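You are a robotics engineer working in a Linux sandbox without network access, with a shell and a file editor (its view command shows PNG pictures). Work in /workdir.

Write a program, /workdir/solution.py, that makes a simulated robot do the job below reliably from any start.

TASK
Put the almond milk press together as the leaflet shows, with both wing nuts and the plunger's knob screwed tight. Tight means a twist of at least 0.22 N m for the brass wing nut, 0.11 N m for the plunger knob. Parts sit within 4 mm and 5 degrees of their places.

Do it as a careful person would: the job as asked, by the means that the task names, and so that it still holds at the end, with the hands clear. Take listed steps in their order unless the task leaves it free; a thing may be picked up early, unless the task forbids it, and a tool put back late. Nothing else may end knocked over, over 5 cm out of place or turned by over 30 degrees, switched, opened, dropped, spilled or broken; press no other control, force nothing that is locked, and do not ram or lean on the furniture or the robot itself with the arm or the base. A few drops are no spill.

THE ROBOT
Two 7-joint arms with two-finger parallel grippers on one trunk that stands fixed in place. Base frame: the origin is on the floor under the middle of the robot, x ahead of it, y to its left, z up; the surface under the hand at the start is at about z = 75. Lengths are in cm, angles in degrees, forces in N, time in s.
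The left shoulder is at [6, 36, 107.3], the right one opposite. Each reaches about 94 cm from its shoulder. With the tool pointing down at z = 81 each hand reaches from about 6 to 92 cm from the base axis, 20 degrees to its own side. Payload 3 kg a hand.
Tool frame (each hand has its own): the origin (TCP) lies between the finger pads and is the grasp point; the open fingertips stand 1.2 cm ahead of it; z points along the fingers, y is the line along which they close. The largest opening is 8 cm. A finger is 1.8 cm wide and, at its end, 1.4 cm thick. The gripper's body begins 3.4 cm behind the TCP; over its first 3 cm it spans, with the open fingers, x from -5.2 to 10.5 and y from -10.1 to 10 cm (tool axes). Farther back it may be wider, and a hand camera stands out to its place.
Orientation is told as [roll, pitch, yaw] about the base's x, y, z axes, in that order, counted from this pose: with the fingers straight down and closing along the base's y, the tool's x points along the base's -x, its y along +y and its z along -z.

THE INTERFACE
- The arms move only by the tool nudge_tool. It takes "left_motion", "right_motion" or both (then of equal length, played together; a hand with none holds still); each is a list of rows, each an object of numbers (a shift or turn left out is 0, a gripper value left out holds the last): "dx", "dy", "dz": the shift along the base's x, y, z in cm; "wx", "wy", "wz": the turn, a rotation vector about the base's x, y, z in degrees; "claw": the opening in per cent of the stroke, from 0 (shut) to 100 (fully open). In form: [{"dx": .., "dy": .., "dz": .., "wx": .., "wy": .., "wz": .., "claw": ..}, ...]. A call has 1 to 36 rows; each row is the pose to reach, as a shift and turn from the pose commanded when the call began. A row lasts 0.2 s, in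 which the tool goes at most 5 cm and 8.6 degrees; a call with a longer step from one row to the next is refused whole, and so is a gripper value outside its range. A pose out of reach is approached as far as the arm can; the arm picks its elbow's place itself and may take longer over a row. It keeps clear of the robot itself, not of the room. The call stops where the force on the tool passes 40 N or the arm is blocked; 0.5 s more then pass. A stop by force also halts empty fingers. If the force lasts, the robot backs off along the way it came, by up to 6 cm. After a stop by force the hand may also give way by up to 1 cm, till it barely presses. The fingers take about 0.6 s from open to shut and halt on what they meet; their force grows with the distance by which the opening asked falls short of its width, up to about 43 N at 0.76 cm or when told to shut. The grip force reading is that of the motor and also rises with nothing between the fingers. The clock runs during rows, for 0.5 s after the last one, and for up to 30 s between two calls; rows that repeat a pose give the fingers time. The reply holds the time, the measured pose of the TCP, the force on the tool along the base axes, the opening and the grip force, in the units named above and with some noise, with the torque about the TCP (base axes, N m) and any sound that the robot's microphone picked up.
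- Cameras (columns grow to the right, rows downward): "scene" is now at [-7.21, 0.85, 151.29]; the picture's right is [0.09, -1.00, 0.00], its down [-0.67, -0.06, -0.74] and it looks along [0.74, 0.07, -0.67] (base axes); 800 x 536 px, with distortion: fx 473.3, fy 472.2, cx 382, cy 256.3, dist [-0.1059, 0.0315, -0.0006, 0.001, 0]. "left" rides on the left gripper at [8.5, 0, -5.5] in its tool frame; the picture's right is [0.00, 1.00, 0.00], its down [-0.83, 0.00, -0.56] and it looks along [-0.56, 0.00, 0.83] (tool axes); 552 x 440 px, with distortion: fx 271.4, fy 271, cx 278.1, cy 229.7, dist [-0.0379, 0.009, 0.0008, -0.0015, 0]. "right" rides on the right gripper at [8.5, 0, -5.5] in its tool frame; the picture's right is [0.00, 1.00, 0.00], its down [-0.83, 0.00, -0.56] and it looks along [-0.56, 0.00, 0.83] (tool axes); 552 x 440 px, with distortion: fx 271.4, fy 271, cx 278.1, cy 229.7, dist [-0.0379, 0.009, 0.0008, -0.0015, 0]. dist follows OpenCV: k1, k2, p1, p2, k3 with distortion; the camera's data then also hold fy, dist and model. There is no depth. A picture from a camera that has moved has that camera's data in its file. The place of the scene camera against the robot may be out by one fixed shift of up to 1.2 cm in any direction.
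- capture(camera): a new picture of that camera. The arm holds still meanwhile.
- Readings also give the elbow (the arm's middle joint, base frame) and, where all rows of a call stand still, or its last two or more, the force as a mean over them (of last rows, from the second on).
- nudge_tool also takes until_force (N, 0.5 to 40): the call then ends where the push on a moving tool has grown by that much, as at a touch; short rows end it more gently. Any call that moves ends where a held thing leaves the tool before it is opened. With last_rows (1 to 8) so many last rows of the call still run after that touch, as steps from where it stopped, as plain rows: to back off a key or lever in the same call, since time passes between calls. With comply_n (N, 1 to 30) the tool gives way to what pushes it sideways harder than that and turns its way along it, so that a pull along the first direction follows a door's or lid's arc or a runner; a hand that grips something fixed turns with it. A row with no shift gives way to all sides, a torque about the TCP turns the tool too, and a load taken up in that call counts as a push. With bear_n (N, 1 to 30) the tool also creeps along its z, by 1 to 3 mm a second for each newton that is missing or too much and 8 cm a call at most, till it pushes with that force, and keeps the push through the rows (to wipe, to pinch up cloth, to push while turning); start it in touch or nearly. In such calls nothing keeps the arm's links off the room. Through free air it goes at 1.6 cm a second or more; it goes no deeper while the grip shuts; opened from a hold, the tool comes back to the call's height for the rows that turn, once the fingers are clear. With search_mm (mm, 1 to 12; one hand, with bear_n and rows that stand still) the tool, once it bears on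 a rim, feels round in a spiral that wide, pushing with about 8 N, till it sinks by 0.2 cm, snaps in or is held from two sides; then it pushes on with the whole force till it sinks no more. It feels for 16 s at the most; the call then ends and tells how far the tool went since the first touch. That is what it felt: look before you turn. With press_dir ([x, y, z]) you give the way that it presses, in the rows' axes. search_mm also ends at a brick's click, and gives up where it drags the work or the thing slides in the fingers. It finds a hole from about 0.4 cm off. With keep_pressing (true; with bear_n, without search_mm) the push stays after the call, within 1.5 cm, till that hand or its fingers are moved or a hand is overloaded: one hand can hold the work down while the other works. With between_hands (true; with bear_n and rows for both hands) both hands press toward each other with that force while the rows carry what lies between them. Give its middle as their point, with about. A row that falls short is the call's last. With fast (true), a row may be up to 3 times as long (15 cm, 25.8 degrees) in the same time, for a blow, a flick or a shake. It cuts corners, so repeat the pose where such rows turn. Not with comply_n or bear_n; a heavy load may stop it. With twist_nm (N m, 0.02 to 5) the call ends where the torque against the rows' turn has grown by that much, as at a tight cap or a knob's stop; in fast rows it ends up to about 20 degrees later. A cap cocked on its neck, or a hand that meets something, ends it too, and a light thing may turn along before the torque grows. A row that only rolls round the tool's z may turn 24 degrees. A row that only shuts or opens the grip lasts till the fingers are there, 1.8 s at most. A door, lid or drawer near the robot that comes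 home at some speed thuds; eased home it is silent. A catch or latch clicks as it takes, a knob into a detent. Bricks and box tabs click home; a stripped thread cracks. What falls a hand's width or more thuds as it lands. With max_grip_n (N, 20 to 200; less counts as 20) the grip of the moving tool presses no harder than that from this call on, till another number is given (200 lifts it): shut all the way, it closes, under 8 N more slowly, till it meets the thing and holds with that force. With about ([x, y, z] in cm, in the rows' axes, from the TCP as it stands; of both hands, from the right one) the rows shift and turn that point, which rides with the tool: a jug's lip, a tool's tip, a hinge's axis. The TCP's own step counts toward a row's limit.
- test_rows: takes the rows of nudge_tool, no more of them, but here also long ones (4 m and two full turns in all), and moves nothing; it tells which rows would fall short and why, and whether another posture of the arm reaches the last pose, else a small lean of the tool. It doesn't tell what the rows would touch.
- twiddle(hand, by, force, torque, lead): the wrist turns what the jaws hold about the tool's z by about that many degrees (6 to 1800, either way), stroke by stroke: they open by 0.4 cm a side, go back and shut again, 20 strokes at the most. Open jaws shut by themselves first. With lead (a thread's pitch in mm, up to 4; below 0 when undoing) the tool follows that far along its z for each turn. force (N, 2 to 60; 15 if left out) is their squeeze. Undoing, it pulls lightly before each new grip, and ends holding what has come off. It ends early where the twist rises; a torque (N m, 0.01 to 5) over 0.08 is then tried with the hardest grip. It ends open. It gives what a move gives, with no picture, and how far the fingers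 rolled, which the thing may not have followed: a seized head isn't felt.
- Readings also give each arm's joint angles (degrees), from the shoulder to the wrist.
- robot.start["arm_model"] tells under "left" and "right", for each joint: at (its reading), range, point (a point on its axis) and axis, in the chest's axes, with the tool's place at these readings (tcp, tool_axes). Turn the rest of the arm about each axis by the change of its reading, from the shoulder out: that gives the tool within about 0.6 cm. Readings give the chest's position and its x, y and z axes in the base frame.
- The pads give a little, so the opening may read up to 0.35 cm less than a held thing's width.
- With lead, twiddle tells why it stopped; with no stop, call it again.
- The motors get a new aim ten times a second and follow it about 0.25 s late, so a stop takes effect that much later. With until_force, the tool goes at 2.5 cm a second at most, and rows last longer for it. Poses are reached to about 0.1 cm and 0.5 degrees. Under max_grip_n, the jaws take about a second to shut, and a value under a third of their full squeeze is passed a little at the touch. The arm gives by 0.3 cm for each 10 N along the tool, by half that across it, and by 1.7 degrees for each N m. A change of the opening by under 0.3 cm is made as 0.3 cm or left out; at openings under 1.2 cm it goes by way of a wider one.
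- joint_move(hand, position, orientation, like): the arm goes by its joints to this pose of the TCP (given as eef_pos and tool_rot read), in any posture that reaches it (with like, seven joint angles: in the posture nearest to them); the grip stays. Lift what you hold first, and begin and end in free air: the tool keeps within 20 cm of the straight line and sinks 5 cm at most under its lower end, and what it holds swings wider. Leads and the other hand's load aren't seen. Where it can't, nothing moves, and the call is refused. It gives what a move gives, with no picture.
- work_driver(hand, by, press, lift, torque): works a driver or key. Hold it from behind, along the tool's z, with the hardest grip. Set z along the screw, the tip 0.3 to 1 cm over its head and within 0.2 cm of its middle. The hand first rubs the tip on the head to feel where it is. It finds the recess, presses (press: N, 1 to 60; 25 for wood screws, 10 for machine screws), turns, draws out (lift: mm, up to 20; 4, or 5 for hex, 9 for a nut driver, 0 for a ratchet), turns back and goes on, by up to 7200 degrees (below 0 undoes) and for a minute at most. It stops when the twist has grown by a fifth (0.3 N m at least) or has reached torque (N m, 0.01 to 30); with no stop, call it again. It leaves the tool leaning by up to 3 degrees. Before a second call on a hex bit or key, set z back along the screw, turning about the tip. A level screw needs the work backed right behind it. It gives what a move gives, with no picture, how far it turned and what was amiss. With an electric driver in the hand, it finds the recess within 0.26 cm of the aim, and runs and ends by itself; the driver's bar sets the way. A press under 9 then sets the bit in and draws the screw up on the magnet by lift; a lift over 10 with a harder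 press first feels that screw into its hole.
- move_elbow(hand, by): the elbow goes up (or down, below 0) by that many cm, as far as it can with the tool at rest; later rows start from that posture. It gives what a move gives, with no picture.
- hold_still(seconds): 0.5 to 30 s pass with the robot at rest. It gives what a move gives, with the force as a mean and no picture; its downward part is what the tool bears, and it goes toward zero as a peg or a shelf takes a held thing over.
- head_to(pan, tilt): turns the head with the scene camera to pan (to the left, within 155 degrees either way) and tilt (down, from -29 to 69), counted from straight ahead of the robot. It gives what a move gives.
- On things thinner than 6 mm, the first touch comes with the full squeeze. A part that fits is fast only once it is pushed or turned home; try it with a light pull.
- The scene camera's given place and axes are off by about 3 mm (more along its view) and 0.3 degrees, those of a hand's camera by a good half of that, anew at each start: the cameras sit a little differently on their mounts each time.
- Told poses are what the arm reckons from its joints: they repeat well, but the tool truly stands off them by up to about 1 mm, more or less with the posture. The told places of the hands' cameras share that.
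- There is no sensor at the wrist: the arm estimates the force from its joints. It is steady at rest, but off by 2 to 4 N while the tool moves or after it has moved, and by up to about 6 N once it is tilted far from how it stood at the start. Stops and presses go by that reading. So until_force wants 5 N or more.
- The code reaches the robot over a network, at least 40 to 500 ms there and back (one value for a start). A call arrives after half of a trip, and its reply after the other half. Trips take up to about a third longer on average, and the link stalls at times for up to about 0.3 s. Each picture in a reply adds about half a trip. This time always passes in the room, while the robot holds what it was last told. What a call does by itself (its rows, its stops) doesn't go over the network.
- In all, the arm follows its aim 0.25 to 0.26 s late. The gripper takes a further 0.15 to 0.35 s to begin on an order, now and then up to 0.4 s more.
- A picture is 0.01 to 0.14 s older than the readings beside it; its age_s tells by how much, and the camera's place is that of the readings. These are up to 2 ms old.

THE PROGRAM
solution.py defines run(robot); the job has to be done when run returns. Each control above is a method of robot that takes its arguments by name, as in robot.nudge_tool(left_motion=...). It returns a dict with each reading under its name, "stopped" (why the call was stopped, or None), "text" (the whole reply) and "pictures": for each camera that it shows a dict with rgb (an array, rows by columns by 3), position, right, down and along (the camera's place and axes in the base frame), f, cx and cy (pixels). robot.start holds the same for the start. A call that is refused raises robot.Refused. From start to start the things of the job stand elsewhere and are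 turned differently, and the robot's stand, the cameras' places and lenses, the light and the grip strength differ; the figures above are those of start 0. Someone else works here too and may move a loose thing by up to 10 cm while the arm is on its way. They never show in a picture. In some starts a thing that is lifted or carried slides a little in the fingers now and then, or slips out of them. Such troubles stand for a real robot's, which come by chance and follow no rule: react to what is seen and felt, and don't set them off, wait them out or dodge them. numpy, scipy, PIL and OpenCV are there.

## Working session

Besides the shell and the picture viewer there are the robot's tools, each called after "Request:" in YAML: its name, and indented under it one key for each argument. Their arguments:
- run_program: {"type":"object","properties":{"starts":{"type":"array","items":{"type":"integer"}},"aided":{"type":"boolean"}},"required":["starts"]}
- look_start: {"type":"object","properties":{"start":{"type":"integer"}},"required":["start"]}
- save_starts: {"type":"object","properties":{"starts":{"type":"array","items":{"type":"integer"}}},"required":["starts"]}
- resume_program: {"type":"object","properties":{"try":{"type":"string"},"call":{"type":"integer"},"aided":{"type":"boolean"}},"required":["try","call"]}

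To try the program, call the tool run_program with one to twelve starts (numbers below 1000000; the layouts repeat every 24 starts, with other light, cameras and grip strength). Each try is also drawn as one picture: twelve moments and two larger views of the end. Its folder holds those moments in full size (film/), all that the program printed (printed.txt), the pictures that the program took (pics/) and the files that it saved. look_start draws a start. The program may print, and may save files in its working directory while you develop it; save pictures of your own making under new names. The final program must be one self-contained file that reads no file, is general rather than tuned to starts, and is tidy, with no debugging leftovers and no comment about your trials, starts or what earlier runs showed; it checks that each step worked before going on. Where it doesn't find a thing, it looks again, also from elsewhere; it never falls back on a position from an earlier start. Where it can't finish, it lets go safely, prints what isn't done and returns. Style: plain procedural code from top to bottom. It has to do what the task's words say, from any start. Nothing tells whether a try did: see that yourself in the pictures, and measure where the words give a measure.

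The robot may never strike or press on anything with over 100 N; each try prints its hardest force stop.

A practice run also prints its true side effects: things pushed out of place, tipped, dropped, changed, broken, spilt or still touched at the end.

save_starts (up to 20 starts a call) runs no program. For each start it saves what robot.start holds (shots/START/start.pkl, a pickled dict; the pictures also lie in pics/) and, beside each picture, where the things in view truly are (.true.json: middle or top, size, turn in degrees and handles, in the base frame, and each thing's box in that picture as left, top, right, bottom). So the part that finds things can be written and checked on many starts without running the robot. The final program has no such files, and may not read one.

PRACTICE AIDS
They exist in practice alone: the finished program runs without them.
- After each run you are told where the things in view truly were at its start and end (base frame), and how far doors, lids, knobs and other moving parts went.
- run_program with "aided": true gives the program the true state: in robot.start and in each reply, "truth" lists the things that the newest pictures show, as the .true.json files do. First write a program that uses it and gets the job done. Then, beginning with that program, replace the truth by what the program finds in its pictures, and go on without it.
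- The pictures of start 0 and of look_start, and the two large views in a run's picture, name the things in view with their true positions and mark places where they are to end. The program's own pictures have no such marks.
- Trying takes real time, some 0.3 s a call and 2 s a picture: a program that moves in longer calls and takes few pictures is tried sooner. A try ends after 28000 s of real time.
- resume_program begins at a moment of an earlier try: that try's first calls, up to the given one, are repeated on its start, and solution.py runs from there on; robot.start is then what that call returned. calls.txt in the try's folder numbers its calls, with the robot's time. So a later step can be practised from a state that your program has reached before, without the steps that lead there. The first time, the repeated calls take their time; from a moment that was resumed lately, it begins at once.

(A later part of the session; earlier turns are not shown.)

```bash
cd /workdir; cat src/30_arm.py src/40_robot.py src/60_track.py
```

```text
# ---------------------------------------------------------------- the arm and the hand

DOWN = np.diag([-1.0, 1.0, -1.0, 1.0])
SIDE = dict(left=1, right=-1)
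UPPER_ARM, FOREARM, WRIST_OFFSET, WRIST_TO_TCP = 32.66, 39.28, 8.8, 20.7
FULL_OPENING = 8.0


def balls(xs, ys, zs, radius):
    return np.array([(x, y, z, radius) for x in xs for y in ys for z in zs], float)


FINGER = np.vstack([balls((-0.6, 0, 0.6), (0.3, 1.1), (-0.3, 0.3, 0.9), 0.3), balls((-0.5, 0.5), (1.45,), (-1.4,), 0.5),
                    balls((-0.3, 0.3), (1.7,), (-2.6,), 0.8)])
HAND_BODY = np.vstack([balls((-1.1, 1.1), np.linspace(-9.3, 9.3, 14), (-4.3,), 0.9),
                       balls((0,), np.linspace(-8.2, 8.2, 10), (-6.2, -9), 2.1),
                       balls((-4.8, -3.3), (-1.3, 0, 1.3), (-4.95, -6.3, -7.7), 0.5),
                       balls((9.1,), (0,), (-6.4,), 2.1), balls((4, 6), (0,), (-8.5,), 1.0),
                       balls((-2.2, 2.2), (-2.2, 2.2), (-12.5,), 1.7), balls((0,), (-7, 7), (-13,), 2.3),
                       balls((0,), (0,), (-15, -19, -23, -27), 4.7)])


def hand_balls(opening):
    """The hand as balls (x, y, z, radius) in the tool's frame."""
    finger = FINGER + (0, opening / 2, 0, 0)
    return np.vstack([finger, finger * (1, -1, 1, 1), HAND_BODY])


def posture(hand, poses):
    """How the arm stands, elbow up, for each of some tool poses."""
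    shoulder = np.array([6, 36 * SIDE[hand], 107.3])
    pointing = poses[:, :3, 2]
    hub = poses[:, :3, 3] - WRIST_TO_TCP * pointing

    def square_to(vectors, axes):
        return unit(vectors - axes * np.sum(vectors * axes, 1, keepdims=True))

    def signed_angle(a, b, axes):
        return np.degrees(np.arctan2(np.sum(np.cross(a, b) * axes, 1), np.sum(a * b, 1)))

    outward = square_to(hub - shoulder + 20 * Z, pointing)
    for _ in range(8):
        wrist = hub - WRIST_OFFSET * outward
        span = np.linalg.norm(wrist - shoulder, axis=1, keepdims=True)
        ahead = (wrist - shoulder) / span
        above = square_to(Z, ahead)
        cosine = np.clip((UPPER_ARM ** 2 + span ** 2 - FOREARM ** 2) / (2 * UPPER_ARM * span), -1, 1)
        elbow = shoulder + UPPER_ARM * (cosine * ahead + np.sqrt(1 - cosine ** 2) * above)
        hinge = np.cross(above, ahead)
        forearm = unit(unit(wrist - elbow) + 0.215 * np.cross(hinge, unit(wrist - elbow)))
        # With the wrist nearly straight the elbow gives way, and the wrist keeps to the arm's plane.
        across = forearm - pointing * np.sum(forearm * pointing, 1, keepdims=True)
        straight = np.maximum(0.45 - np.linalg.norm(across, axis=1, keepdims=True), 0)
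        outward = unit(outward + 2 * unit(across + 2 * straight * np.cross(pointing, hinge)))
    bend_axis = np.cross(outward, pointing)
    roll = SIDE[hand] * signed_angle(-poses[:, :3, 0], outward, pointing)
    return dict(span=span[:, 0], wrist=wrist, forearm=forearm, inward=-SIDE[hand] * bend_axis,
                swing=signed_angle(hinge, bend_axis, forearm), bend=signed_angle(forearm, pointing, bend_axis),
                roll=(roll + 225) % 360 - 225)


def strain(hand, poses):
    """0 where the arm is at ease, 1 and more where it is out of reach or at a joint's limit."""
    arm = posture(hand, poses)
    return np.max([0 * arm["span"], (arm["span"] - 65) / 6.2, (34 - arm["span"]) / 8, (30 - arm["bend"]) / 35,
                   (arm["bend"] - 135) / 25, (np.abs(arm["swing"]) - 70) / 45, (np.abs(arm["roll"] + 45) - 110) / 40], 0)


def arm_balls(hand, poses, opening):
    """The centres of the balls of hand, wrist and forearm for each pose, and their radii."""
    arm, local = posture(hand, poses), hand_balls(opening)
    links = np.array([(0, 0, 5.8), (0, 4, 5.8), (0, 8, 5.6), (8, 8, 5), (16, 6, 5.5), (24, 0, 6.5)])
    centres = (arm["wrist"][:, None] - links[:, :1] * arm["forearm"][:, None] + links[:, 1:2] * arm["inward"][:, None])
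    return np.concatenate([carried(poses, local[:, :3]), centres], 1), np.r_[local[:, 3], links[:, 2]]


def carried(poses, points):
    return points @ poses[:, :3, :3].transpose(0, 2, 1) + poses[:, None, :3, 3]


# ---------------------------------------------------------------- driving the robot

CAMERA_MOUNT = shift(8.5, 0, -5.5) @ turn(Y, -34.24) @ turn(Z, 90)
PAD_EDGES = [((0.96, 4.15, 0.91), (0.96, 4.8, 0.91)), ((0.96, 4.883, 0.8), (0.96, 4.883, -0.35)),
             ((0.76, 4.8, -0.556), (-0.54, 4.8, -0.556)), ((-0.49, 4.15, -0.725), (-0.49, 4.65, -0.725))]
SHAPES["pads"] = dict(shape([], [edge_rows(spread(np.multiply(a, mirror), np.multiply(b, mirror), 0.07),
                                           unit(np.subtract(b, a) * mirror), X, X, True)
                                 for a, b in PAD_EDGES for mirror in ((1, 1, 1), (1, -1, 1))]),
                      middle=CAMERA_MOUNT[:3, 3], radius=0)

# The latest readings, and what has been measured about the cameras and the pose readings.
READING = {}
CAMERA_FIX = {}
COLOUR_CAST = {}
READING_BIAS = {}


def command(robot, name, **arguments):
    reply = getattr(robot, name)(**arguments)
    READING.update(reply)
    return reply


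def read_pose(hand):
    axes = Rotation.from_euler("xyz", READING[hand + "_tool_rot"], degrees=True).as_matrix()
    return pose_at(READING[hand + "_eef_pos"], axes) @ DOWN


def offset_between(a, b):
    return np.r_[b[:3, 3] - a[:3, 3], turn_between(a, b)]


def offset_by(pose, offset):
    return shift(*offset[:3]) @ turned_about(pose, turn(offset[3:]), pose[:3, 3])


def tool_pose(hand):
    """The tool's pose in the frame that the hand's camera reports in."""
    return offset_by(read_pose(hand), np.mean(READING_BIAS[hand][-6:], 0))


def opening_of(hand):
    return READING[hand + "_grip_width"]


def camera_pose(picture):
    axes = np.array([picture["right"], picture["down"], picture["along"]], float).T
    return pose_at(picture["position"], Rotation.from_matrix(axes).as_matrix())


def calibrate_hand_camera(hand, picture):
    """Finds how the camera sits on its mount from where it sees the open fingers' pads."""
    view = make_view(picture, CAMERA_MOUNT)
    tries = [fit("pads", pose_at(start), [view], slack=(0.3, 0.3, 0.3, 0.17, 0.17, 0.17), anchor=np.eye(4))
             for start in 0.2 * np.r_[np.eye(3), -np.eye(3)]]
    pads, score = max(tries, key=lambda result: result[1])
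    CAMERA_FIX[hand] = inverse(pads) @ CAMERA_MOUNT
    COLOUR_CAST[hand] = colour_cast(picture["rgb"])
    return score


def hand_view(hand, picture, opening):
    tool = camera_pose(picture) @ inverse(CAMERA_MOUNT)
    view = dict(make_view(picture, tool @ CAMERA_FIX[hand], COLOUR_CAST[hand]), tool=tool)
    pad = itertools.product((-0.95, 0.95), (-0.05, 1.5), (-0.65, 1.25))
    stem = itertools.product((-1.1, 1.1), (0.6, 2.6), (-3.4, -2.0))
    neck = itertools.product((-1.0, 1.0), (0.8, 1.5), (-0.6,))
    for block in (np.array(list(pad)), np.array([*stem, *neck])):
        for side in (1, -1):
            corners = to_pixels(view, apply(tool, (block + (0, opening / 2, 0)) * (1, side, 1)))
            cv2.fillConvexPoly(view["free"], cv2.convexHull(corners.astype(np.int32)), 0)
    view["free"] = cv2.erode(view["free"], np.ones((3, 3), np.uint8))
    return view


def look(robot, hand):
    picture = robot.capture(camera=hand)["pictures"][hand]
    view = hand_view(hand, picture, opening_of(hand))
    READING_BIAS[hand].append(offset_between(read_pose(hand), view["tool"]))
    return view


def line_between(a, b, step=3.0, turn_step=7.0, wind=0):
    """Poses from a (left out) to b; wind adds whole turns about the tool's z."""
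    swing = aligning(a[:3, 2], b[:3, 2])
    roll = turn_between(np.eye(4), inverse(swing @ a) @ b)[2] + 360 * wind
    swing = turn_between(np.eye(4), swing)
    travel = b[:3, 3] - a[:3, 3]
    count = int(np.ceil(max(np.linalg.norm(travel) / step, np.hypot(np.linalg.norm(swing), roll) / turn_step, 1)))
    return [pose_at(a[:3, 3] + part * travel, (turn(swing, part) @ a @ turn(Z, roll * part))[:3, :3])
            for part in np.arange(1, count + 1) / count]


def row_of(offset):
    return dict(zip(("dx", "dy", "dz", "wx", "wy", "wz"), map(float, offset)))


def rows_for(start, poses, opening=None):
    rows = [row_of(offset_between(start, pose)) for pose in poses]
    if opening is not None:
        rows = [dict(row, claw=float(np.clip(100 * opening / FULL_OPENING, 0, 100))) for row in rows]
    return rows


def follow(robot, hand, poses, opening=None, **options):
    """Plays a path; gives the reason if it was stopped."""
    start = tool_pose(hand)
    for first in range(0, len(poses), 22):
        piece = poses[first:first + 22]
        stopped = command(robot, "nudge_tool", **{hand + "_motion": rows_for(start, piece, opening)}, **options)["stopped"]
        if stopped:
            return stopped
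        start = piece[-1]
    return None


def move(robot, hand, target, step=3.0, opening=None, **options):
    return follow(robot, hand, line_between(tool_pose(hand), target, step), opening, **options)


def is_near(a, b, distance, angle):
    offset = offset_between(a, b)
    return np.linalg.norm(offset[:3]) < distance and np.linalg.norm(offset[3:]) < angle


def move_exactly(robot, hand, target):
    """Moves, and makes up for what the arm fell short; tells whether it got there."""
    for _ in range(3):
        if is_near(tool_pose(hand), target, 0.035, 0.2):
            break
        if move(robot, hand, target, 2.0):
            return False
    return is_near(tool_pose(hand), target, 0.2, 1.0)


def feel_down(robot, hand, depth, step=0.3, force=6):
    """Lowers the tool by depth, or till it meets something; gives how far it fell short."""
    start = tool_pose(hand)
    move(robot, hand, shift(z=-depth) @ start, step, until_force=force)
    return depth - (start[2, 3] - tool_pose(hand)[2, 3])


def rise(robot, hand, height, step=1.5):
    return move(robot, hand, shift(z=height) @ tool_pose(hand), step)


def set_jaws(robot, hand, opening, **options):
    command(robot, "nudge_tool", **{hand + "_motion": rows_for(np.eye(4), [np.eye(4)] * 2, opening)}, **options)
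    return opening_of(hand)


# ---------------------------------------------------------------- keeping track of things

PARTS = ("bowl", "stand", "disc", "cylinder", "plunger", "sleeve 1", "sleeve 2", "crossbar", "nut 1", "nut 2", "knob")
SEARCH_ORDER = ("press", "leaflet", "board 1", "board 2", "sleeve 1", "sleeve 2", "crossbar", "bowl", "cylinder",
                "plunger", "stand", "disc", "knob", "nut 1", "nut 2")
SURVEY_HEIGHT = 108.0
SURVEY_STOPS = ((52, 42, -14), (72, 42, -14), (72, 14, -42), (52, 14, -42))
PARKED = {hand: shift(40, 46 * SIDE[hand], 110) @ DOWN for hand in HANDS}

# A fit counts from the score SEEN on, and is beyond doubt from SURE on.
SEEN, SURE = 0.3, 0.45

# The part in the hand: its name, the hand, and its pose in the tool's frame.
LOAD = {}


class Stuck(Exception):
    """The job can't go on."""


def holds_something(hand):
    return opening_of(hand) > 0.15


def cross_over(robot, hand, goal, opening=None):
    """Takes the hand to above a goal; gives the path down to it, or None if it didn't get there."""
    other = HANDS[hand == "left"]
    if goal is not PARKED[hand] and not is_near(tool_pose(other), PARKED[other], 5, 20):
        travel(robot, other, PARKED[other])
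    load = (LOAD["name"], LOAD["grip"]) if LOAD.get("hand") == hand else None
    spare, across, down = route(hand, tool_pose(hand), goal, opening or opening_of(hand), load)
    if spare < -2 or follow(robot, hand, across, opening):
        return None
    return line_between(tool_pose(hand), down[-1]) if is_near(tool_pose(hand), across[-1], 4, 15) else None


def travel(robot, hand, goal, opening=None):
    down = cross_over(robot, hand, goal, opening)
    return down is not None and not follow(robot, hand, down)


def survey(robot, offset=(0, 0)):
    """Pictures of the whole table, from both hands."""
    views = []
    for x, *sides in SURVEY_STOPS:
        targets = [shift(x + offset[0], y + offset[1], SURVEY_HEIGHT) @ DOWN for y in sides]
        offsets = [offset_between(tool_pose(hand), target) for hand, target in zip(HANDS, targets)]
        count = int(np.max(np.linalg.norm(np.reshape(offsets, (2, 2, 3)), axis=2) / (4.5, 8))) + 1
        command(robot, "nudge_tool", **{hand + "_motion": [row_of(offset * (row + 1) / count) for row in range(count)]
                                        for hand, offset in zip(HANDS, offsets)})
        views += [look(robot, hand) for hand in HANDS]
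    return views


def search_area(name):
    if name == "press":
        return (45, -32), (92, 32)
    press = WORLD["press"][:3, 3]
    if kind_of(name) == "board":
        return around(press + (0, 30 if name == "board 1" else -30, 0), 12)
    return around(press + (20, 0, 0), 12) if name == "leaflet" else around(press - (2, 0, 0), (24, 68))


def find_everything(robot, views):
    for offset in ((0, 0), (6, 5), (-6, -5)):
        views = views + survey(robot, offset)
        for name in SEARCH_ORDER:
            if name not in WORLD and (name == "press" or "press" in WORLD):
                pose, score = find(name, views, search_area(name), fallen=any(offset))
                if score > SEEN - 0.05:
                    WORLD[name] = pose
        if len(WORLD) == len(SEARCH_ORDER):
            return
    raise Stuck("could not find: " + ", ".join(name for name in SEARCH_ORDER if name not in WORLD))


def note(name, pose):
    """Notes where a thing is. The press is kept the way round that it was."""
    if name == "press" and pose[:3, 0] @ WORLD[name][:3, 0] < 0:
        pose = pose @ turn(Z, 180)
    WORLD[name] = pose


def look_from_above(robot, hand, place, height):
    """A view of a place from a height, or None if the hand can't get there."""
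    target = within_reach(hand, [shift(place[0] - 6, place[1], height) @ DOWN])[0]
    return look(robot, hand) if travel(robot, hand, target) else None


def search(robot, name):
    """Finds a thing that isn't where it was: first nearby, then on the whole table."""
    last = middle_of(name)
    hand = LOAD.get("hand", HANDS[int(last[1] < 0)])
    WORLD[name] = shift(z=0 if name == "press" else -50) @ WORLD[name]
    height = SURVEY_HEIGHT + 8 * bool(LOAD)
    views = [view for side in (-9, 9) if (view := look_from_above(robot, hand, last + side * Y, height))]
    best = find(name, views, around(last, 17), fallen=True) if views else (None, 0.0)
    if best[1] < SURE and not LOAD:
        for hand in HANDS:
            travel(robot, hand, PARKED[hand])
        best = best_of([best, find(name, survey(robot), search_area(name), fallen=True)])
    if best[1] < SEEN:
        raise Stuck(f"the {name} is lost")
    note(name, best[0])


def is_shown(name, view):
    """Whether a view shows enough of a thing to judge it by."""
    kind, eye = kind_of(name), view["pose"][:3, 3]
    if np.linalg.norm(middle_of(name) - eye) > (36 if kind == "nut" else 48):
        return False
    shown = seen_edges(kind, WORLD[name], view, things_near(middle_of(name), 25, [name]))
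    return len(shown) > (0.2 if name == "press" else 0.6) * len(seen_edges(kind, WORLD[name], view, masked=False))


def notice_changes(view, skip=()):
    """Follows the things that a view shows to have been moved; gives their names."""
    moved = []
    for name in ("press", *PARTS):
        if name in WORLD and name not in skip and is_shown(name, view):
            if fit_at_rest(name, WORLD[name], [view])[1] < SEEN:
                pose, score = find(name, [view], around(middle_of(name), 12))
                if score > SURE:
                    note(name, pose)
                    moved.append(name)
    return moved


def locate(name, views):
    """Measures a loose part in near views; tells whether they show it."""
    results = [fit_at_rest(name, WORLD[name], views)]
    if kind_of(name) == "nut" or results[0][1] < SURE:
        results.append(find(name, views, around(middle_of(name), 2.5), fallen=True))
    if best_of(results)[1] < SURE - 0.08:
        results.append(find(name, views[-1:], around(middle_of(name), 12), fallen=True))
        if results[-1][1] < SURE:
            return False
    note(name, best_of(results)[0])
    return True


def locate_press(view):
    """Measures the press in a view, also if it has been pushed a little; tells whether the view agrees."""
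    others = things_near(middle_of("press"), 15, ["press"])
    if len(seen_edges("press", WORLD["press"], view, others)) < 100:
        return True
    pose, score = fit_at_rest("press", WORLD["press"], [view])
    if score < SEEN:
        pushed = [turned_about(shift(x, y) @ WORLD["press"], turn(Z, angle), middle_of("press") + (x, y, 0))
                  for x, y, angle in lattice((-1, 0, 1), (-1, 0, 1), (-6, 0, 6))]
        found = best_of([fit("press", start, [view], (), (14, 9, 5, 2), (1, 1, 0.003, 0.02, 0.02, 5)) for start in pushed])
        found = fit_at_rest("press", found[0], [view])
        pose, score = found if found[1] > score + 0.12 else (pose, score)
    if score > SEEN:
        note("press", pose)
    return score > SEEN


def measure_load(view):
    """Measures how the part sits in the fingers; tells whether the view shows it."""
    name, tool, slack = LOAD["name"], view["tool"], (0.3, 0.3, 0.3, 5, 5, 5)
    pose, score = fit_among(name, tool @ LOAD["grip"], [view], slack, (8, 5, 3, 2, 1.5))
    if score < 0.6:
        slips = [shift(x, 0, z) @ turn(Y, angle) for x, z in ((0, 0), (0, 0.7), (0.5, 0), (-0.5, 0))
                 for angle in (0, 6, -6, 15, -15, 28, -28)]
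        slid = best_of([fit_among(name, tool @ slip @ LOAD["grip"], [view], slack, (8, 5, 3, 1.5)) for slip in slips[1:]])
        pose, score = slid if slid[1] > score + 0.05 else (pose, score)
    if score > SEEN:
        LOAD["grip"] = inverse(tool) @ pose
    WORLD[name] = tool @ LOAD["grip"]
    return score > SEEN
```

```bash
cd /workdir; cat src/50_plan.py src/80_screw.py src/90_run.py
```

```text
# ---------------------------------------------------------------- planning grasps and routes

SWEEP = (0, 1.2, 3, 5.5, 9, 13, 17)
PEEK = 4.0
DETOUR = 5.0


def gaps_to_world(centres, radii, skip=()):
    """How far each ball is from the table, its ends, the row of things beside the leaflet and all known things."""
    radii = np.broadcast_to(radii, centres.shape[:-1])
    back, side, up = np.moveaxis(apply(inverse(WORLD["leaflet"]), centres), -1, 0)
    gaps = np.min([up, 70 - np.abs(side), np.maximum(3.5 - back, up - 13), 13 - back], 0) - radii
    for name, pose in WORLD.items():
        form = SHAPES[kind_of(name)]
        local = np.abs(apply(inverse(pose), centres) - form["middle"])
        near = (local - form["reach"]).max(-1) - radii < np.minimum(gaps, 3)
        if name not in skip and near.any():
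            gaps[near] = np.minimum(gaps[near], distance_to(kind_of(name), pose, centres[near]) - radii[near])
    return gaps


def pose_costs(hand, poses, opening, rise, skip=()):
    """The cost of coming down to each tool pose from rise above it; infinite where it can't be done."""
    local = hand_balls(opening)
    costs, room = np.full(len(poses), np.inf), np.full(len(poses), 3.0)
    able = np.flatnonzero((poses[:, 2, :3] @ local[:, :3].T + poses[:, 2, 3:] - local[:, 3]).min(1) > TABLE + 0.05)
    effort = np.maximum(strain(hand, poses[able]), strain(hand, shift(z=rise) @ poses[able]))
    slant = np.degrees(np.arccos(np.clip(-poses[able, 2, 2], -1, 1)))
    able, ease = able[effort < 1], (2 * effort ** 2 + (np.minimum(slant, 45) / 35) ** 2)[effort < 1]
    for height in SWEEP:
        gaps = gaps_to_world(*arm_balls(hand, shift(z=height) @ poses[able], opening), skip)
        room[able] = np.minimum(room[able], gaps[:, 2 * len(FINGER):].min(1))
        clear = (gaps[:, :2 * len(FINGER)].min(1) > 0.05) & (room[able] > 0.3)
        able, ease = able[clear], ease[clear]
    costs[able] = ease + 0.25 * (3 - room[able]) ** 2
    return costs


def grasps(point, closing, pointing, leans, cost=0.0, on_pad=(0, 0.35)):
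    """Tool poses in a part's frame, leaning about the closing line, that have point at on_pad (x, z of the tool)."""
    found = []
    for side, lean in itertools.product((1, -1), leans):
        across, ahead = side * unit(np.array(closing, float)), unit(np.array(pointing, float))
        pose = pose_at(point, np.array([np.cross(across, ahead), across, ahead]).T) @ turn(Y, lean)
        found.append((pose @ shift(-on_pad[0], 0, -on_pad[1]), cost))
    return found


LEANS = (0, -12, 12, -24, 24, -36, 36)
WIDE_LEANS = LEANS + (-48, 48, -60, 60, -75, 75, -90, 90)
ANY_LEAN = range(-180, 180, 6)
GRASPS = dict(
    bowl=grasps((5.41, 0, 3.8), (1, 0, -0.144), (-0.144, 0, -1), LEANS),
    stand=grasps((0, 0, 1.15), Y, -Z, LEANS[:3]) + grasps((0, 0, 1.55), Y, -Z, LEANS[:5], 1),
    disc=grasps((0, 0, 1.3), Y, -Z, LEANS[:1]) + grasps((0, 0, 1.5), Y, -Z, LEANS[1:]),
    cylinder=grasps((3.76, 0, 6.65), X, -Z, LEANS),
    plunger=grasps((0, 0, 14.3), Y, -Z, WIDE_LEANS) + grasps((0, 0, 9), Y, -Z, WIDE_LEANS[7:], 1, (0, 0.7)),
    sleeve=grasps((0, 0, 11.95), Y, -Z, WIDE_LEANS) + grasps((0, 0, 11.5), Y, -Z, WIDE_LEANS[7:], 1, (0, 0.75)),
    crossbar=grasps((3.7, 0, 1.1), Y, -Z, LEANS[:1]) + grasps((3.7, 0, 1.3), Y, -Z, LEANS[1:])
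    + grasps((5.8, 0, 1.3), Y, -Z, LEANS, 1) + grasps((8, 0, 1.3), Y, -Z, LEANS, 3)
    + grasps((3.7, 0, 1.97), Y, -Z, LEANS[:1], 4),
    nut=[grasp for cost, on_pad in ((0, (0, 0.6)), (0.8, (0, 0.88)), (1.2, (0.4, 0.8)), (1.2, (-0.4, 0.8)))
         for grasp in grasps((0, 0, 1.6), X, -Z, ANY_LEAN, cost, on_pad)],
    knob=grasps((0, 0, 2.55), X, -Z, ANY_LEAN) + grasps((0, 0, 2.35), X, -Z, ANY_LEAN, 1, (0, 0.75)),
)

# Pinches about the middle of a lying nut, in level axes. They only serve to move it to a better place.
PINCHES = [grasp for closing in circle(1, 0, 12)[1:6]
           for cost, on_pad in ((2, (0, 0.6)), (2.5, (0.45, 0.8)), (2.5, (-0.45, 0.8)), (3.5, (0, 1.0)), (4.5, (0, 1.35)))
           for grasp in grasps((0, 0, 0), closing, -Z, (0, -14, 14, -28, 28, -42, 42), cost, on_pad)]
OPENING = dict(bowl=2.4, stand=2.0, disc=3.0, cylinder=2.4, plunger=3.0, sleeve=3.6, crossbar=5.4, nut=5.0, knob=5.8)

# How far above its seat each part is held to line it up, and how far above it it is let go.
RISE = dict(bowl=1.0, stand=4.6, disc=1.6, cylinder=1.4, plunger=8.0, sleeve=16.3, crossbar=6.4, nut=1.2, knob=1.0)
EARLY = dict(sleeve=0.8)
ANY_TURN = np.array([turn(Z, angle) for angle in range(0, 360, 15)])
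HALF_TURN = ANY_TURN[::12]


def look_alikes(kind):
    """The turns that leave a part looking the same."""
    if kind == "sleeve":
        return np.r_[ANY_TURN, shift(z=12.8) @ turn(X, 180) @ ANY_TURN]
    return HALF_TURN if kind in ("stand", "crossbar", "nut") else ANY_TURN


def levelled(kind, pose):
    """For a part on its side, the pose turned about its axis so that its x lies level."""
    if not 40 < tilt_of(pose) < 160 or kind in ("stand", "crossbar"):
        return pose
    across = unit(np.cross(Z, pose[:3, 2]))
    return pose_at(pose[:3, 3], np.array([across, np.cross(pose[:3, 2], across), pose[:3, 2]]).T)


def sight_costs(tools, height):
    """The cost of the hand's camera seeing the spot under the tool, at a height, from low down or at its picture's edge."""
    cameras = tools @ CAMERA_MOUNT
    rays = unit(tools[..., :3, 3] * (1, 1, 0) + height * Z - cameras[..., :3, 3])
    aside = np.degrees(np.arccos(np.sum(rays * cameras[..., :3, 2], -1)))
    low = 35 + np.degrees(np.arcsin(rays[..., 2]))
    costs = (np.maximum(aside - 22, 0) / 5) ** 2 + (np.maximum(low, 0) / 10) ** 2
    return np.where(costs < 9, costs, np.inf)


def best_tool_poses(hand, name, goal, grips, near=None):
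    """For each grip (a tool pose in the part's frame), its best place on the part at a goal, and the cost.

    A goal has the part's pose, the turns that may be given to it, the height to come down from, the cost of what is
    left to do, and whether it is final. With near, poses far from that tool pose cost more.
    """
    tools = goal["pose"] @ goal["turns"] @ grips[:, None]
    costs = goal["onward"] + (sight_costs(tools, goal["pose"][2, 3]) if goal["final"] else np.zeros(tools.shape[:2]))
    before, WORLD[name] = WORLD[name], goal["pose"]
    costs[np.isfinite(costs)] += pose_costs(hand, tools[np.isfinite(costs)], OPENING[kind_of(name)], goal["rise"])
    WORLD[name] = before
    if near is not None:
        costs += 0.35 * np.linalg.norm(tools[..., :3, :3] - near[:3, :3], axis=(-2, -1))
    best = np.arange(len(grips)), costs.argmin(1)
    return tools[best], costs[best]


def resting_goal(pose, turns, onward=0.0):
    return dict(pose=pose, turns=turns, rise=PEEK, onward=onward, final=False)


def seat_goal(name, seat):
    kind = kind_of(name)
    return dict(pose=WORLD["press"] @ seat @ shift(z=EARLY.get(kind, 0)), rise=RISE[kind], onward=0.0, final=True,
                turns=HALF_TURN if kind == "crossbar" else ANY_TURN)


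def goal_costs(hand, name, goal, grips):
    return best_tool_poses(hand, name, goal, grips)[1]


def grasp_table(options):
    return (np.array(column) for column in zip(*options))


def free_spots(name):
    """A few clear places on each board, those nearest to the robot first."""
    spots, radius = [], min(SHAPES[kind_of(name)]["reach"][:2].max(), 6)
    for board in [other for other in WORLD if kind_of(other) == "board"]:
        places = apply(WORLD[board], lattice((-8, 0, 8), (-8, 0, 8), (BOARD_TOP,)))
        places = places[gaps_to_world(places + 3.5 * Z, 0.0, [name]) > 2.4]
        clear = [place for place in places if all(np.min(distance_to(kind, pose, place + np.outer((0.5, 2), Z))) > radius + 2
                                                  for kind, pose in things_near(place, 12, [name]))]
        spots += sorted(clear, key=lambda place: np.hypot(place[0] - 50, place[1]))[:2]
    return spots


def stopovers(name, seat):
    """Goals on the boards where a part can be set down, to be taken again by a grip that suits its seat."""
    kind, goals = kind_of(name), []
    grips, extra = grasp_table(GRASPS[kind])
    ways = dict(nut=[(90, 360)], knob=[(0, 0), (99, 360)], crossbar=[(0, 180)]).get(kind, [(0, 0)])
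    seated = {hand: goal_costs(hand, name, seat_goal(name, seat), grips) + extra for hand in HANDS}
    for spot, (tilt, period) in itertools.product(free_spots(name), ways):
        for heading in range(0, max(period, 1), 30):
            pose = pose_at(spot) @ lying(kind, turn(Z, heading) @ turn(X, tilt))
            goal = resting_goal(pose, look_alikes(kind), DETOUR)
            if stands_free(name, pose):
                useful = {hand: np.isfinite(seated[hand]) for hand in HANDS}
                onward = np.concatenate([goal_costs(hand, name, goal, grips[useful[hand]]) + seated[hand][useful[hand]]
                                         for hand in HANDS])
                goals.append(dict(goal, pose=shift(z=0.6) @ pose, onward=onward.min(initial=np.inf)))
    return [goal for goal in goals if np.isfinite(goal["onward"])]


def ways_to_take(name, hand, pinch=False, near=None):
    """The best grips (in the part's frame) on a part as it lies, their tool poses and their costs."""
    kind = kind_of(name)
    pose = levelled(kind, WORLD[name])
    grips, extra = grasp_table(PINCHES if pinch else GRASPS[kind])
    if pinch:
        grips = inverse(pose) @ pose_at(middle_of(name, pose)) @ turn(Z, heading_of(pose[:3, 0])) @ grips
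    tools, costs = best_tool_poses(hand, name, resting_goal(pose, ANY_TURN[:1] if pinch else look_alikes(kind)), grips, near)
    able = np.argsort(costs + extra)[:min(60, np.isfinite(costs).sum())]
    return grips[able], tools[able], (costs + extra)[able]


def best_pick(name, goals, near):
    """The cost, hand and tool pose of the best way to take a part to one of some goals, and the goals it serves."""
    choices, aside = [(np.inf, None, None, goals)], [goal for goal in goals if not goal["final"]]
    for hand, pinch in itertools.product(HANDS, (False, True) if aside and kind_of(name) == "nut" else (False,)):
        grips, tools, costs = ways_to_take(name, hand, pinch, near.get(hand))
        served = aside if pinch else goals
        if len(grips) and served:
            costs = costs + np.min([goal_costs(hand, name, goal, grips) for goal in served], 0)
            choices.append((costs.min() + 0.6 * (hand not in near), hand, tools[costs.argmin()], served))
    return min(choices, key=lambda choice: choice[0])


def taking_cost(name):
    return min(ways_to_take(name, hand, pinch)[2].min(initial=np.inf)
               for hand in HANDS for pinch in {False, kind_of(name) == "nut"})


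def stroke_middle(hand, place):
    """The tool pose, pointing down at a place, that leaves the wrist the most room to turn both ways."""
    poses = pose_at(place) @ np.array([turn(Z, heading) for heading in range(0, 360, 5)]) @ DOWN
    return poses[np.abs(posture(hand, poses)["roll"] + 45).argmin()]


def turning_hand(place):
    """The hand that reaches a place from above more easily, and its strain there."""
    arms = {hand: stroke_middle(hand, place)[None] for hand in HANDS}
    hand = min(HANDS, key=lambda hand: posture(hand, arms[hand])["span"][0])
    return hand, strain(hand, arms[hand])[0]


def within_reach(hand, poses):
    """The poses, drawn toward the shoulder as far as the arm needs."""
    poses = np.array(poses)
    for _ in range(3):
        arm = posture(hand, poses)
        back = unit(((6, 36 * SIDE[hand], 0) - arm["wrist"]) * (1, 1, 0))
        poses[:, :3, 3] += back * np.maximum(arm["span"] - 71.3, 0)[:, None]
    return poses


def outline_points(kind):
    edges = SHAPES[kind]["edges"]
    return edges[np.linspace(0, len(edges) - 1, 120).astype(int), :3]


def at_height(pose, height):
    return shift(z=height - pose[2, 3]) @ pose


def route(hand, start, goal, opening, load=None):
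    """A path up from start and across to above goal, and one down to it, with as much room as can be had.

    load is the name of a held part and its pose in the tool's frame.
    """
    cargo = apply(load[1], outline_points(kind_of(load[0]))) if load else np.zeros((0, 3))
    skip = [load[0]] if load else []
    points = np.vstack([hand_balls(opening)[:, :3], cargo])
    hang = max(pose[2, 3] - apply(pose, points)[:, 2].min() for pose in (start, goal))
    floor = max(start[2, 3], goal[2, 3])
    heights = sorted({max(floor, TABLE + height + hang) for height in (0, 10, 16, 22, 26, 31)})
    if np.linalg.norm(goal[:2, 3] - start[:2, 3]) > 12:
        heights = [height for height in heights if height - hang > TABLE + 20] + heights[::-1]
    best = (-np.inf, None, None)
    for back, height, wind in itertools.product((0, 12, 24), heights, (0, 1, -1)):
        corners = [start, at_height(start, height), at_height(goal, height), goal]
        if back:
            corners[2:2] = [shift(-back) @ corners[1], shift(-back) @ corners[2]]
        legs = [line_between(a, b, 3.8, 7.5, wind * (index == len(corners) // 2 - 1)) + [b]
                for index, (a, b) in enumerate(zip(corners, corners[1:]))]
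        path = within_reach(hand, [start] + sum(legs, []))
        if np.abs(np.diff(posture(hand, path)["roll"])).max() > 90:
            continue
        room = gaps_to_world(*arm_balls(hand, path, opening), skip).min(1)
        if load:
            room = np.minimum(room, gaps_to_world(carried(path, cargo), 0.0, skip).min(1))
        # Straight above its ends the path needs no more room than was asked of the ends themselves.
        aside = np.min([np.linalg.norm(path[:, :2, 3] - end[:2, 3], axis=1)
                        + [np.linalg.norm(turn_between(end, pose)) / 8 for pose in path] for end in (start, goal)], 0)
        spare = np.min(room - np.minimum(aside - 0.5, 2.5)) - 3 * max(0, strain(hand, path).max() - 1.1)
        if spare > best[0]:
            best = (spare, list(path[1:-len(legs[-1])]), list(path[-len(legs[-1]):]))
        if spare >= 0:
            break
    return best


# ---------------------------------------------------------------- screwing

PITCH = 0.125

# How far nuts and knob go down as they are screwed on.
SCREWED = dict(nut=0.75, knob=0.8)

FORK, FORK_HEIGHT, NUT_STROKE, NUT_TORQUE = 2.1, 1.6, 205, 0.42
KNOB_HEIGHT, KNOB_STROKE, KNOB_TORQUE = 2.9, 250, 0.19


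def roll_rows(angle, row_angle, sink=0.0):
    count = int(np.ceil(abs(angle) / row_angle))
    return [{"wz": angle * part, "dz": -sink * part} for part in map(float, np.arange(1, count + 1) / count)]


def roll(robot, hand, angle, row_angle, sink=0.0, **options):
    """Turns the downward tool, clockwise if angle is below 0; tells whether it was stopped."""
    return bool(command(robot, "nudge_tool", **{hand + "_motion": roll_rows(angle, row_angle, sink)}, **options)["stopped"])


def twist_of(hand):
    return READING[hand + "_moment"][2]


def turn_left(hand, end):
    """How far the tool has yet to turn clockwise to the heading of a pose."""
    return (heading_of(tool_pose(hand)[:3, 0]) - heading_of(end[:3, 0]) + 60) % 360 - 60


def measure_on_press(robot, hand, name, seat):
    """Measures a nut or the knob on its thread; tells whether it is there."""
    view = look(robot, hand)
    notice_changes(view, [name])
    locate_press(view)
    place = WORLD["press"] @ seat
    pose, score = best_of([fit_among(name, place @ turn(Z, heading), [view], (0.03, 0.03, 0.3, 3, 3, 20), (6, 4, 2.5, 1.5))
                           for heading in range(0, 180 if kind_of(name) == "nut" else 1, 20)])
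    if score > SEEN:
        WORLD[name] = pose
    return score > SEEN


def pull_nut_tight(robot, hand, idle):
    """Turns on in small steps, as single torque readings are rough; tells whether the nut holds against it."""
    twists = []
    while len(twists) < 13 and (len(twists) < 3 or np.mean(twists[-4:]) < NUT_TORQUE):
        roll(robot, hand, -2, 1)
        twists.append(twist_of(hand) - idle)
    return np.mean(twists[-6:]) > 0.7 * NUT_TORQUE


def turn_nut(robot, hand, name, middle):
    """Turns a nut with the nearly shut fingers as a fork round its wings, till it is tight; tells whether it is."""
    end = turned_about(middle, turn(Z, -NUT_STROKE / 2), middle[:3, 3])
    wings = (heading_of(WORLD[name][:3, 0]) - heading_of(middle[:3, 0]) + 90) % 180 - 90
    roll(robot, hand, wings, 22)
    above = turned_about(middle, turn(Z, wings), middle[:3, 3])
    if not move_exactly(robot, hand, above) or feel_down(robot, hand, PEEK, 0.5) > 0.3:
        return False
    set_jaws(robot, hand, FORK)
    idle, tight = [], False
    for stroke in range(20):
        angle, fast = turn_left(hand, end), stroke < 8
        if angle > 5 and roll(robot, hand, -angle, 23 if fast else 6, PITCH * angle / 360 * 0.88, twist_nm=0.45 if fast else 0.3):
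            tight = pull_nut_tight(robot, hand, np.sum(idle) / (len(idle) + 2))
            if tight:
                break
            continue
        idle.append(twist_of(hand))
        rows = roll_rows(NUT_STROKE - turn_left(hand, end), 23)
        command(robot, "nudge_tool", **{hand + "_motion": [{"claw": 62}, *rows, dict(rows[-1], claw=100 * FORK / FULL_OPENING)]})
    roll(robot, hand, 25, 8)
    return tight


def turn_knob(robot, hand, name, middle):
    """Turns the knob while pressing on it, so that the plunger holds against it; tells whether it is tight."""
    roll(robot, hand, KNOB_STROKE / 2, 22)
    start = turned_about(middle, turn(Z, KNOB_STROKE / 2), middle[:3, 3])
    if not move_exactly(robot, hand, start) or feel_down(robot, hand, PEEK, 0.5) > 0.3:
        return False
    lowest, idle = start[2, 3] - PEEK - SCREWED["knob"], []
    height = max(lowest, WORLD[name][2, 3] + KNOB_HEIGHT)
    for _ in range(20):
        if set_jaws(robot, hand, 0) < 3.4:
            return False
        height = max(lowest, height - PITCH * KNOB_STROKE / 360)
        if height > lowest + 0.05:
            roll(robot, hand, -KNOB_STROKE, 12, bear_n=16)
            idle.append(twist_of(hand))
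        else:
            twists = []
            for angle, row_angle in [(KNOB_STROKE - 28, 12)] + [(4, 4)] * 7:
                roll(robot, hand, -angle, row_angle, bear_n=27, keep_pressing=True)
                twists.append(twist_of(hand))
            if np.mean(twists) - np.sum(idle[:7]) / (len(idle[:7]) + 4) > KNOB_TORQUE:
                return True
        set_jaws(robot, hand, 5.4)
        move(robot, hand, at_height(pose_at(start[:3, 3], tool_pose(hand)[:3, :3]), height))
        roll(robot, hand, (heading_of(start[:3, 0]) - heading_of(tool_pose(hand)[:3, 0]) + 60) % 360 - 60, 23)
    return False


def screw_on(robot, name, seat):
    """Screws a nut or the knob down from where it was put on; tells whether it is down and tight."""
    kind = kind_of(name)
    over = seat[:3, 3] + (PEEK + (FORK_HEIGHT if kind == "nut" else KNOB_HEIGHT)) * Z
    for _ in range(3):
        hand = turning_hand(apply(WORLD["press"], over))[0]
        if not travel(robot, hand, stroke_middle(hand, apply(WORLD["press"], over)), OPENING[kind]):
            continue
        if not measure_on_press(robot, hand, name, seat):
            return False
        middle = stroke_middle(hand, apply(WORLD["press"], over))
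        if not is_near(tool_pose(hand), middle, 1, 20) or not move_exactly(robot, hand, middle):
            continue
        tight = (turn_nut if kind == "nut" else turn_knob)(robot, hand, name, middle)
        set_jaws(robot, hand, OPENING[kind])
        rise(robot, hand, middle[2, 3] - tool_pose(hand)[2, 3])
        if not measure_on_press(robot, hand, name, shift(z=-SCREWED[kind]) @ seat):
            return False
        if tight and WORLD[name][2, 3] < TABLE + SEAT_HEIGHT[kind] - SCREWED[kind] + 0.3:
            return True
    raise Stuck(f"the {name} could not be screwed tight")


# ---------------------------------------------------------------- the job

def wake_up(robot):
    """Measures the hands' cameras; gives the views of the start."""
    for table in (WORLD, BUILT, LOAD):
        table.clear()
    SHAPES["press"] = SHAPES["base"]
    READING.update(robot.start)
    views = []
    for hand in HANDS:
        picture = robot.start["pictures"][hand]
        calibrate_hand_camera(hand, picture)
        views.append(hand_view(hand, picture, opening_of(hand)))
        READING_BIAS[hand] = [offset_between(read_pose(hand), views[-1]["tool"])]
    return views


def clear_hands(robot):
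    """Sets down what is still held, and takes both hands away from the table."""
    if still_held():
        hand = LOAD["hand"]
        for spot in free_spots(LOAD["name"])[:1]:
            travel(robot, hand, shift(*(spot - middle_of(LOAD["name"], tool_pose(hand) @ LOAD["grip"])) * (1, 1, 0))
                   @ tool_pose(hand))
        feel_down(robot, hand, tool_pose(hand)[2, 3] - TABLE, 0.5)
        let_go(robot)
    for hand in HANDS if "leaflet" in WORLD else ():
        if not is_near(tool_pose(hand), PARKED[hand], 5, 20):
            travel(robot, hand, PARKED[hand])


def run(robot):
    try:
        find_everything(robot, wake_up(robot))
        draw_nearer(robot)
        for name in PARTS:
            if name in PARTS[:PARTS.index("crossbar") + 1]:
                clear_ahead(robot)
            build_in(robot, name)
        print("The press is put together.")
    except (Stuck, robot.Refused) as reason:
        print(f"Stopped: {reason}. Not done: {', '.join(name for name in PARTS if name not in BUILT)}.")
    clear_hands(robot)
```

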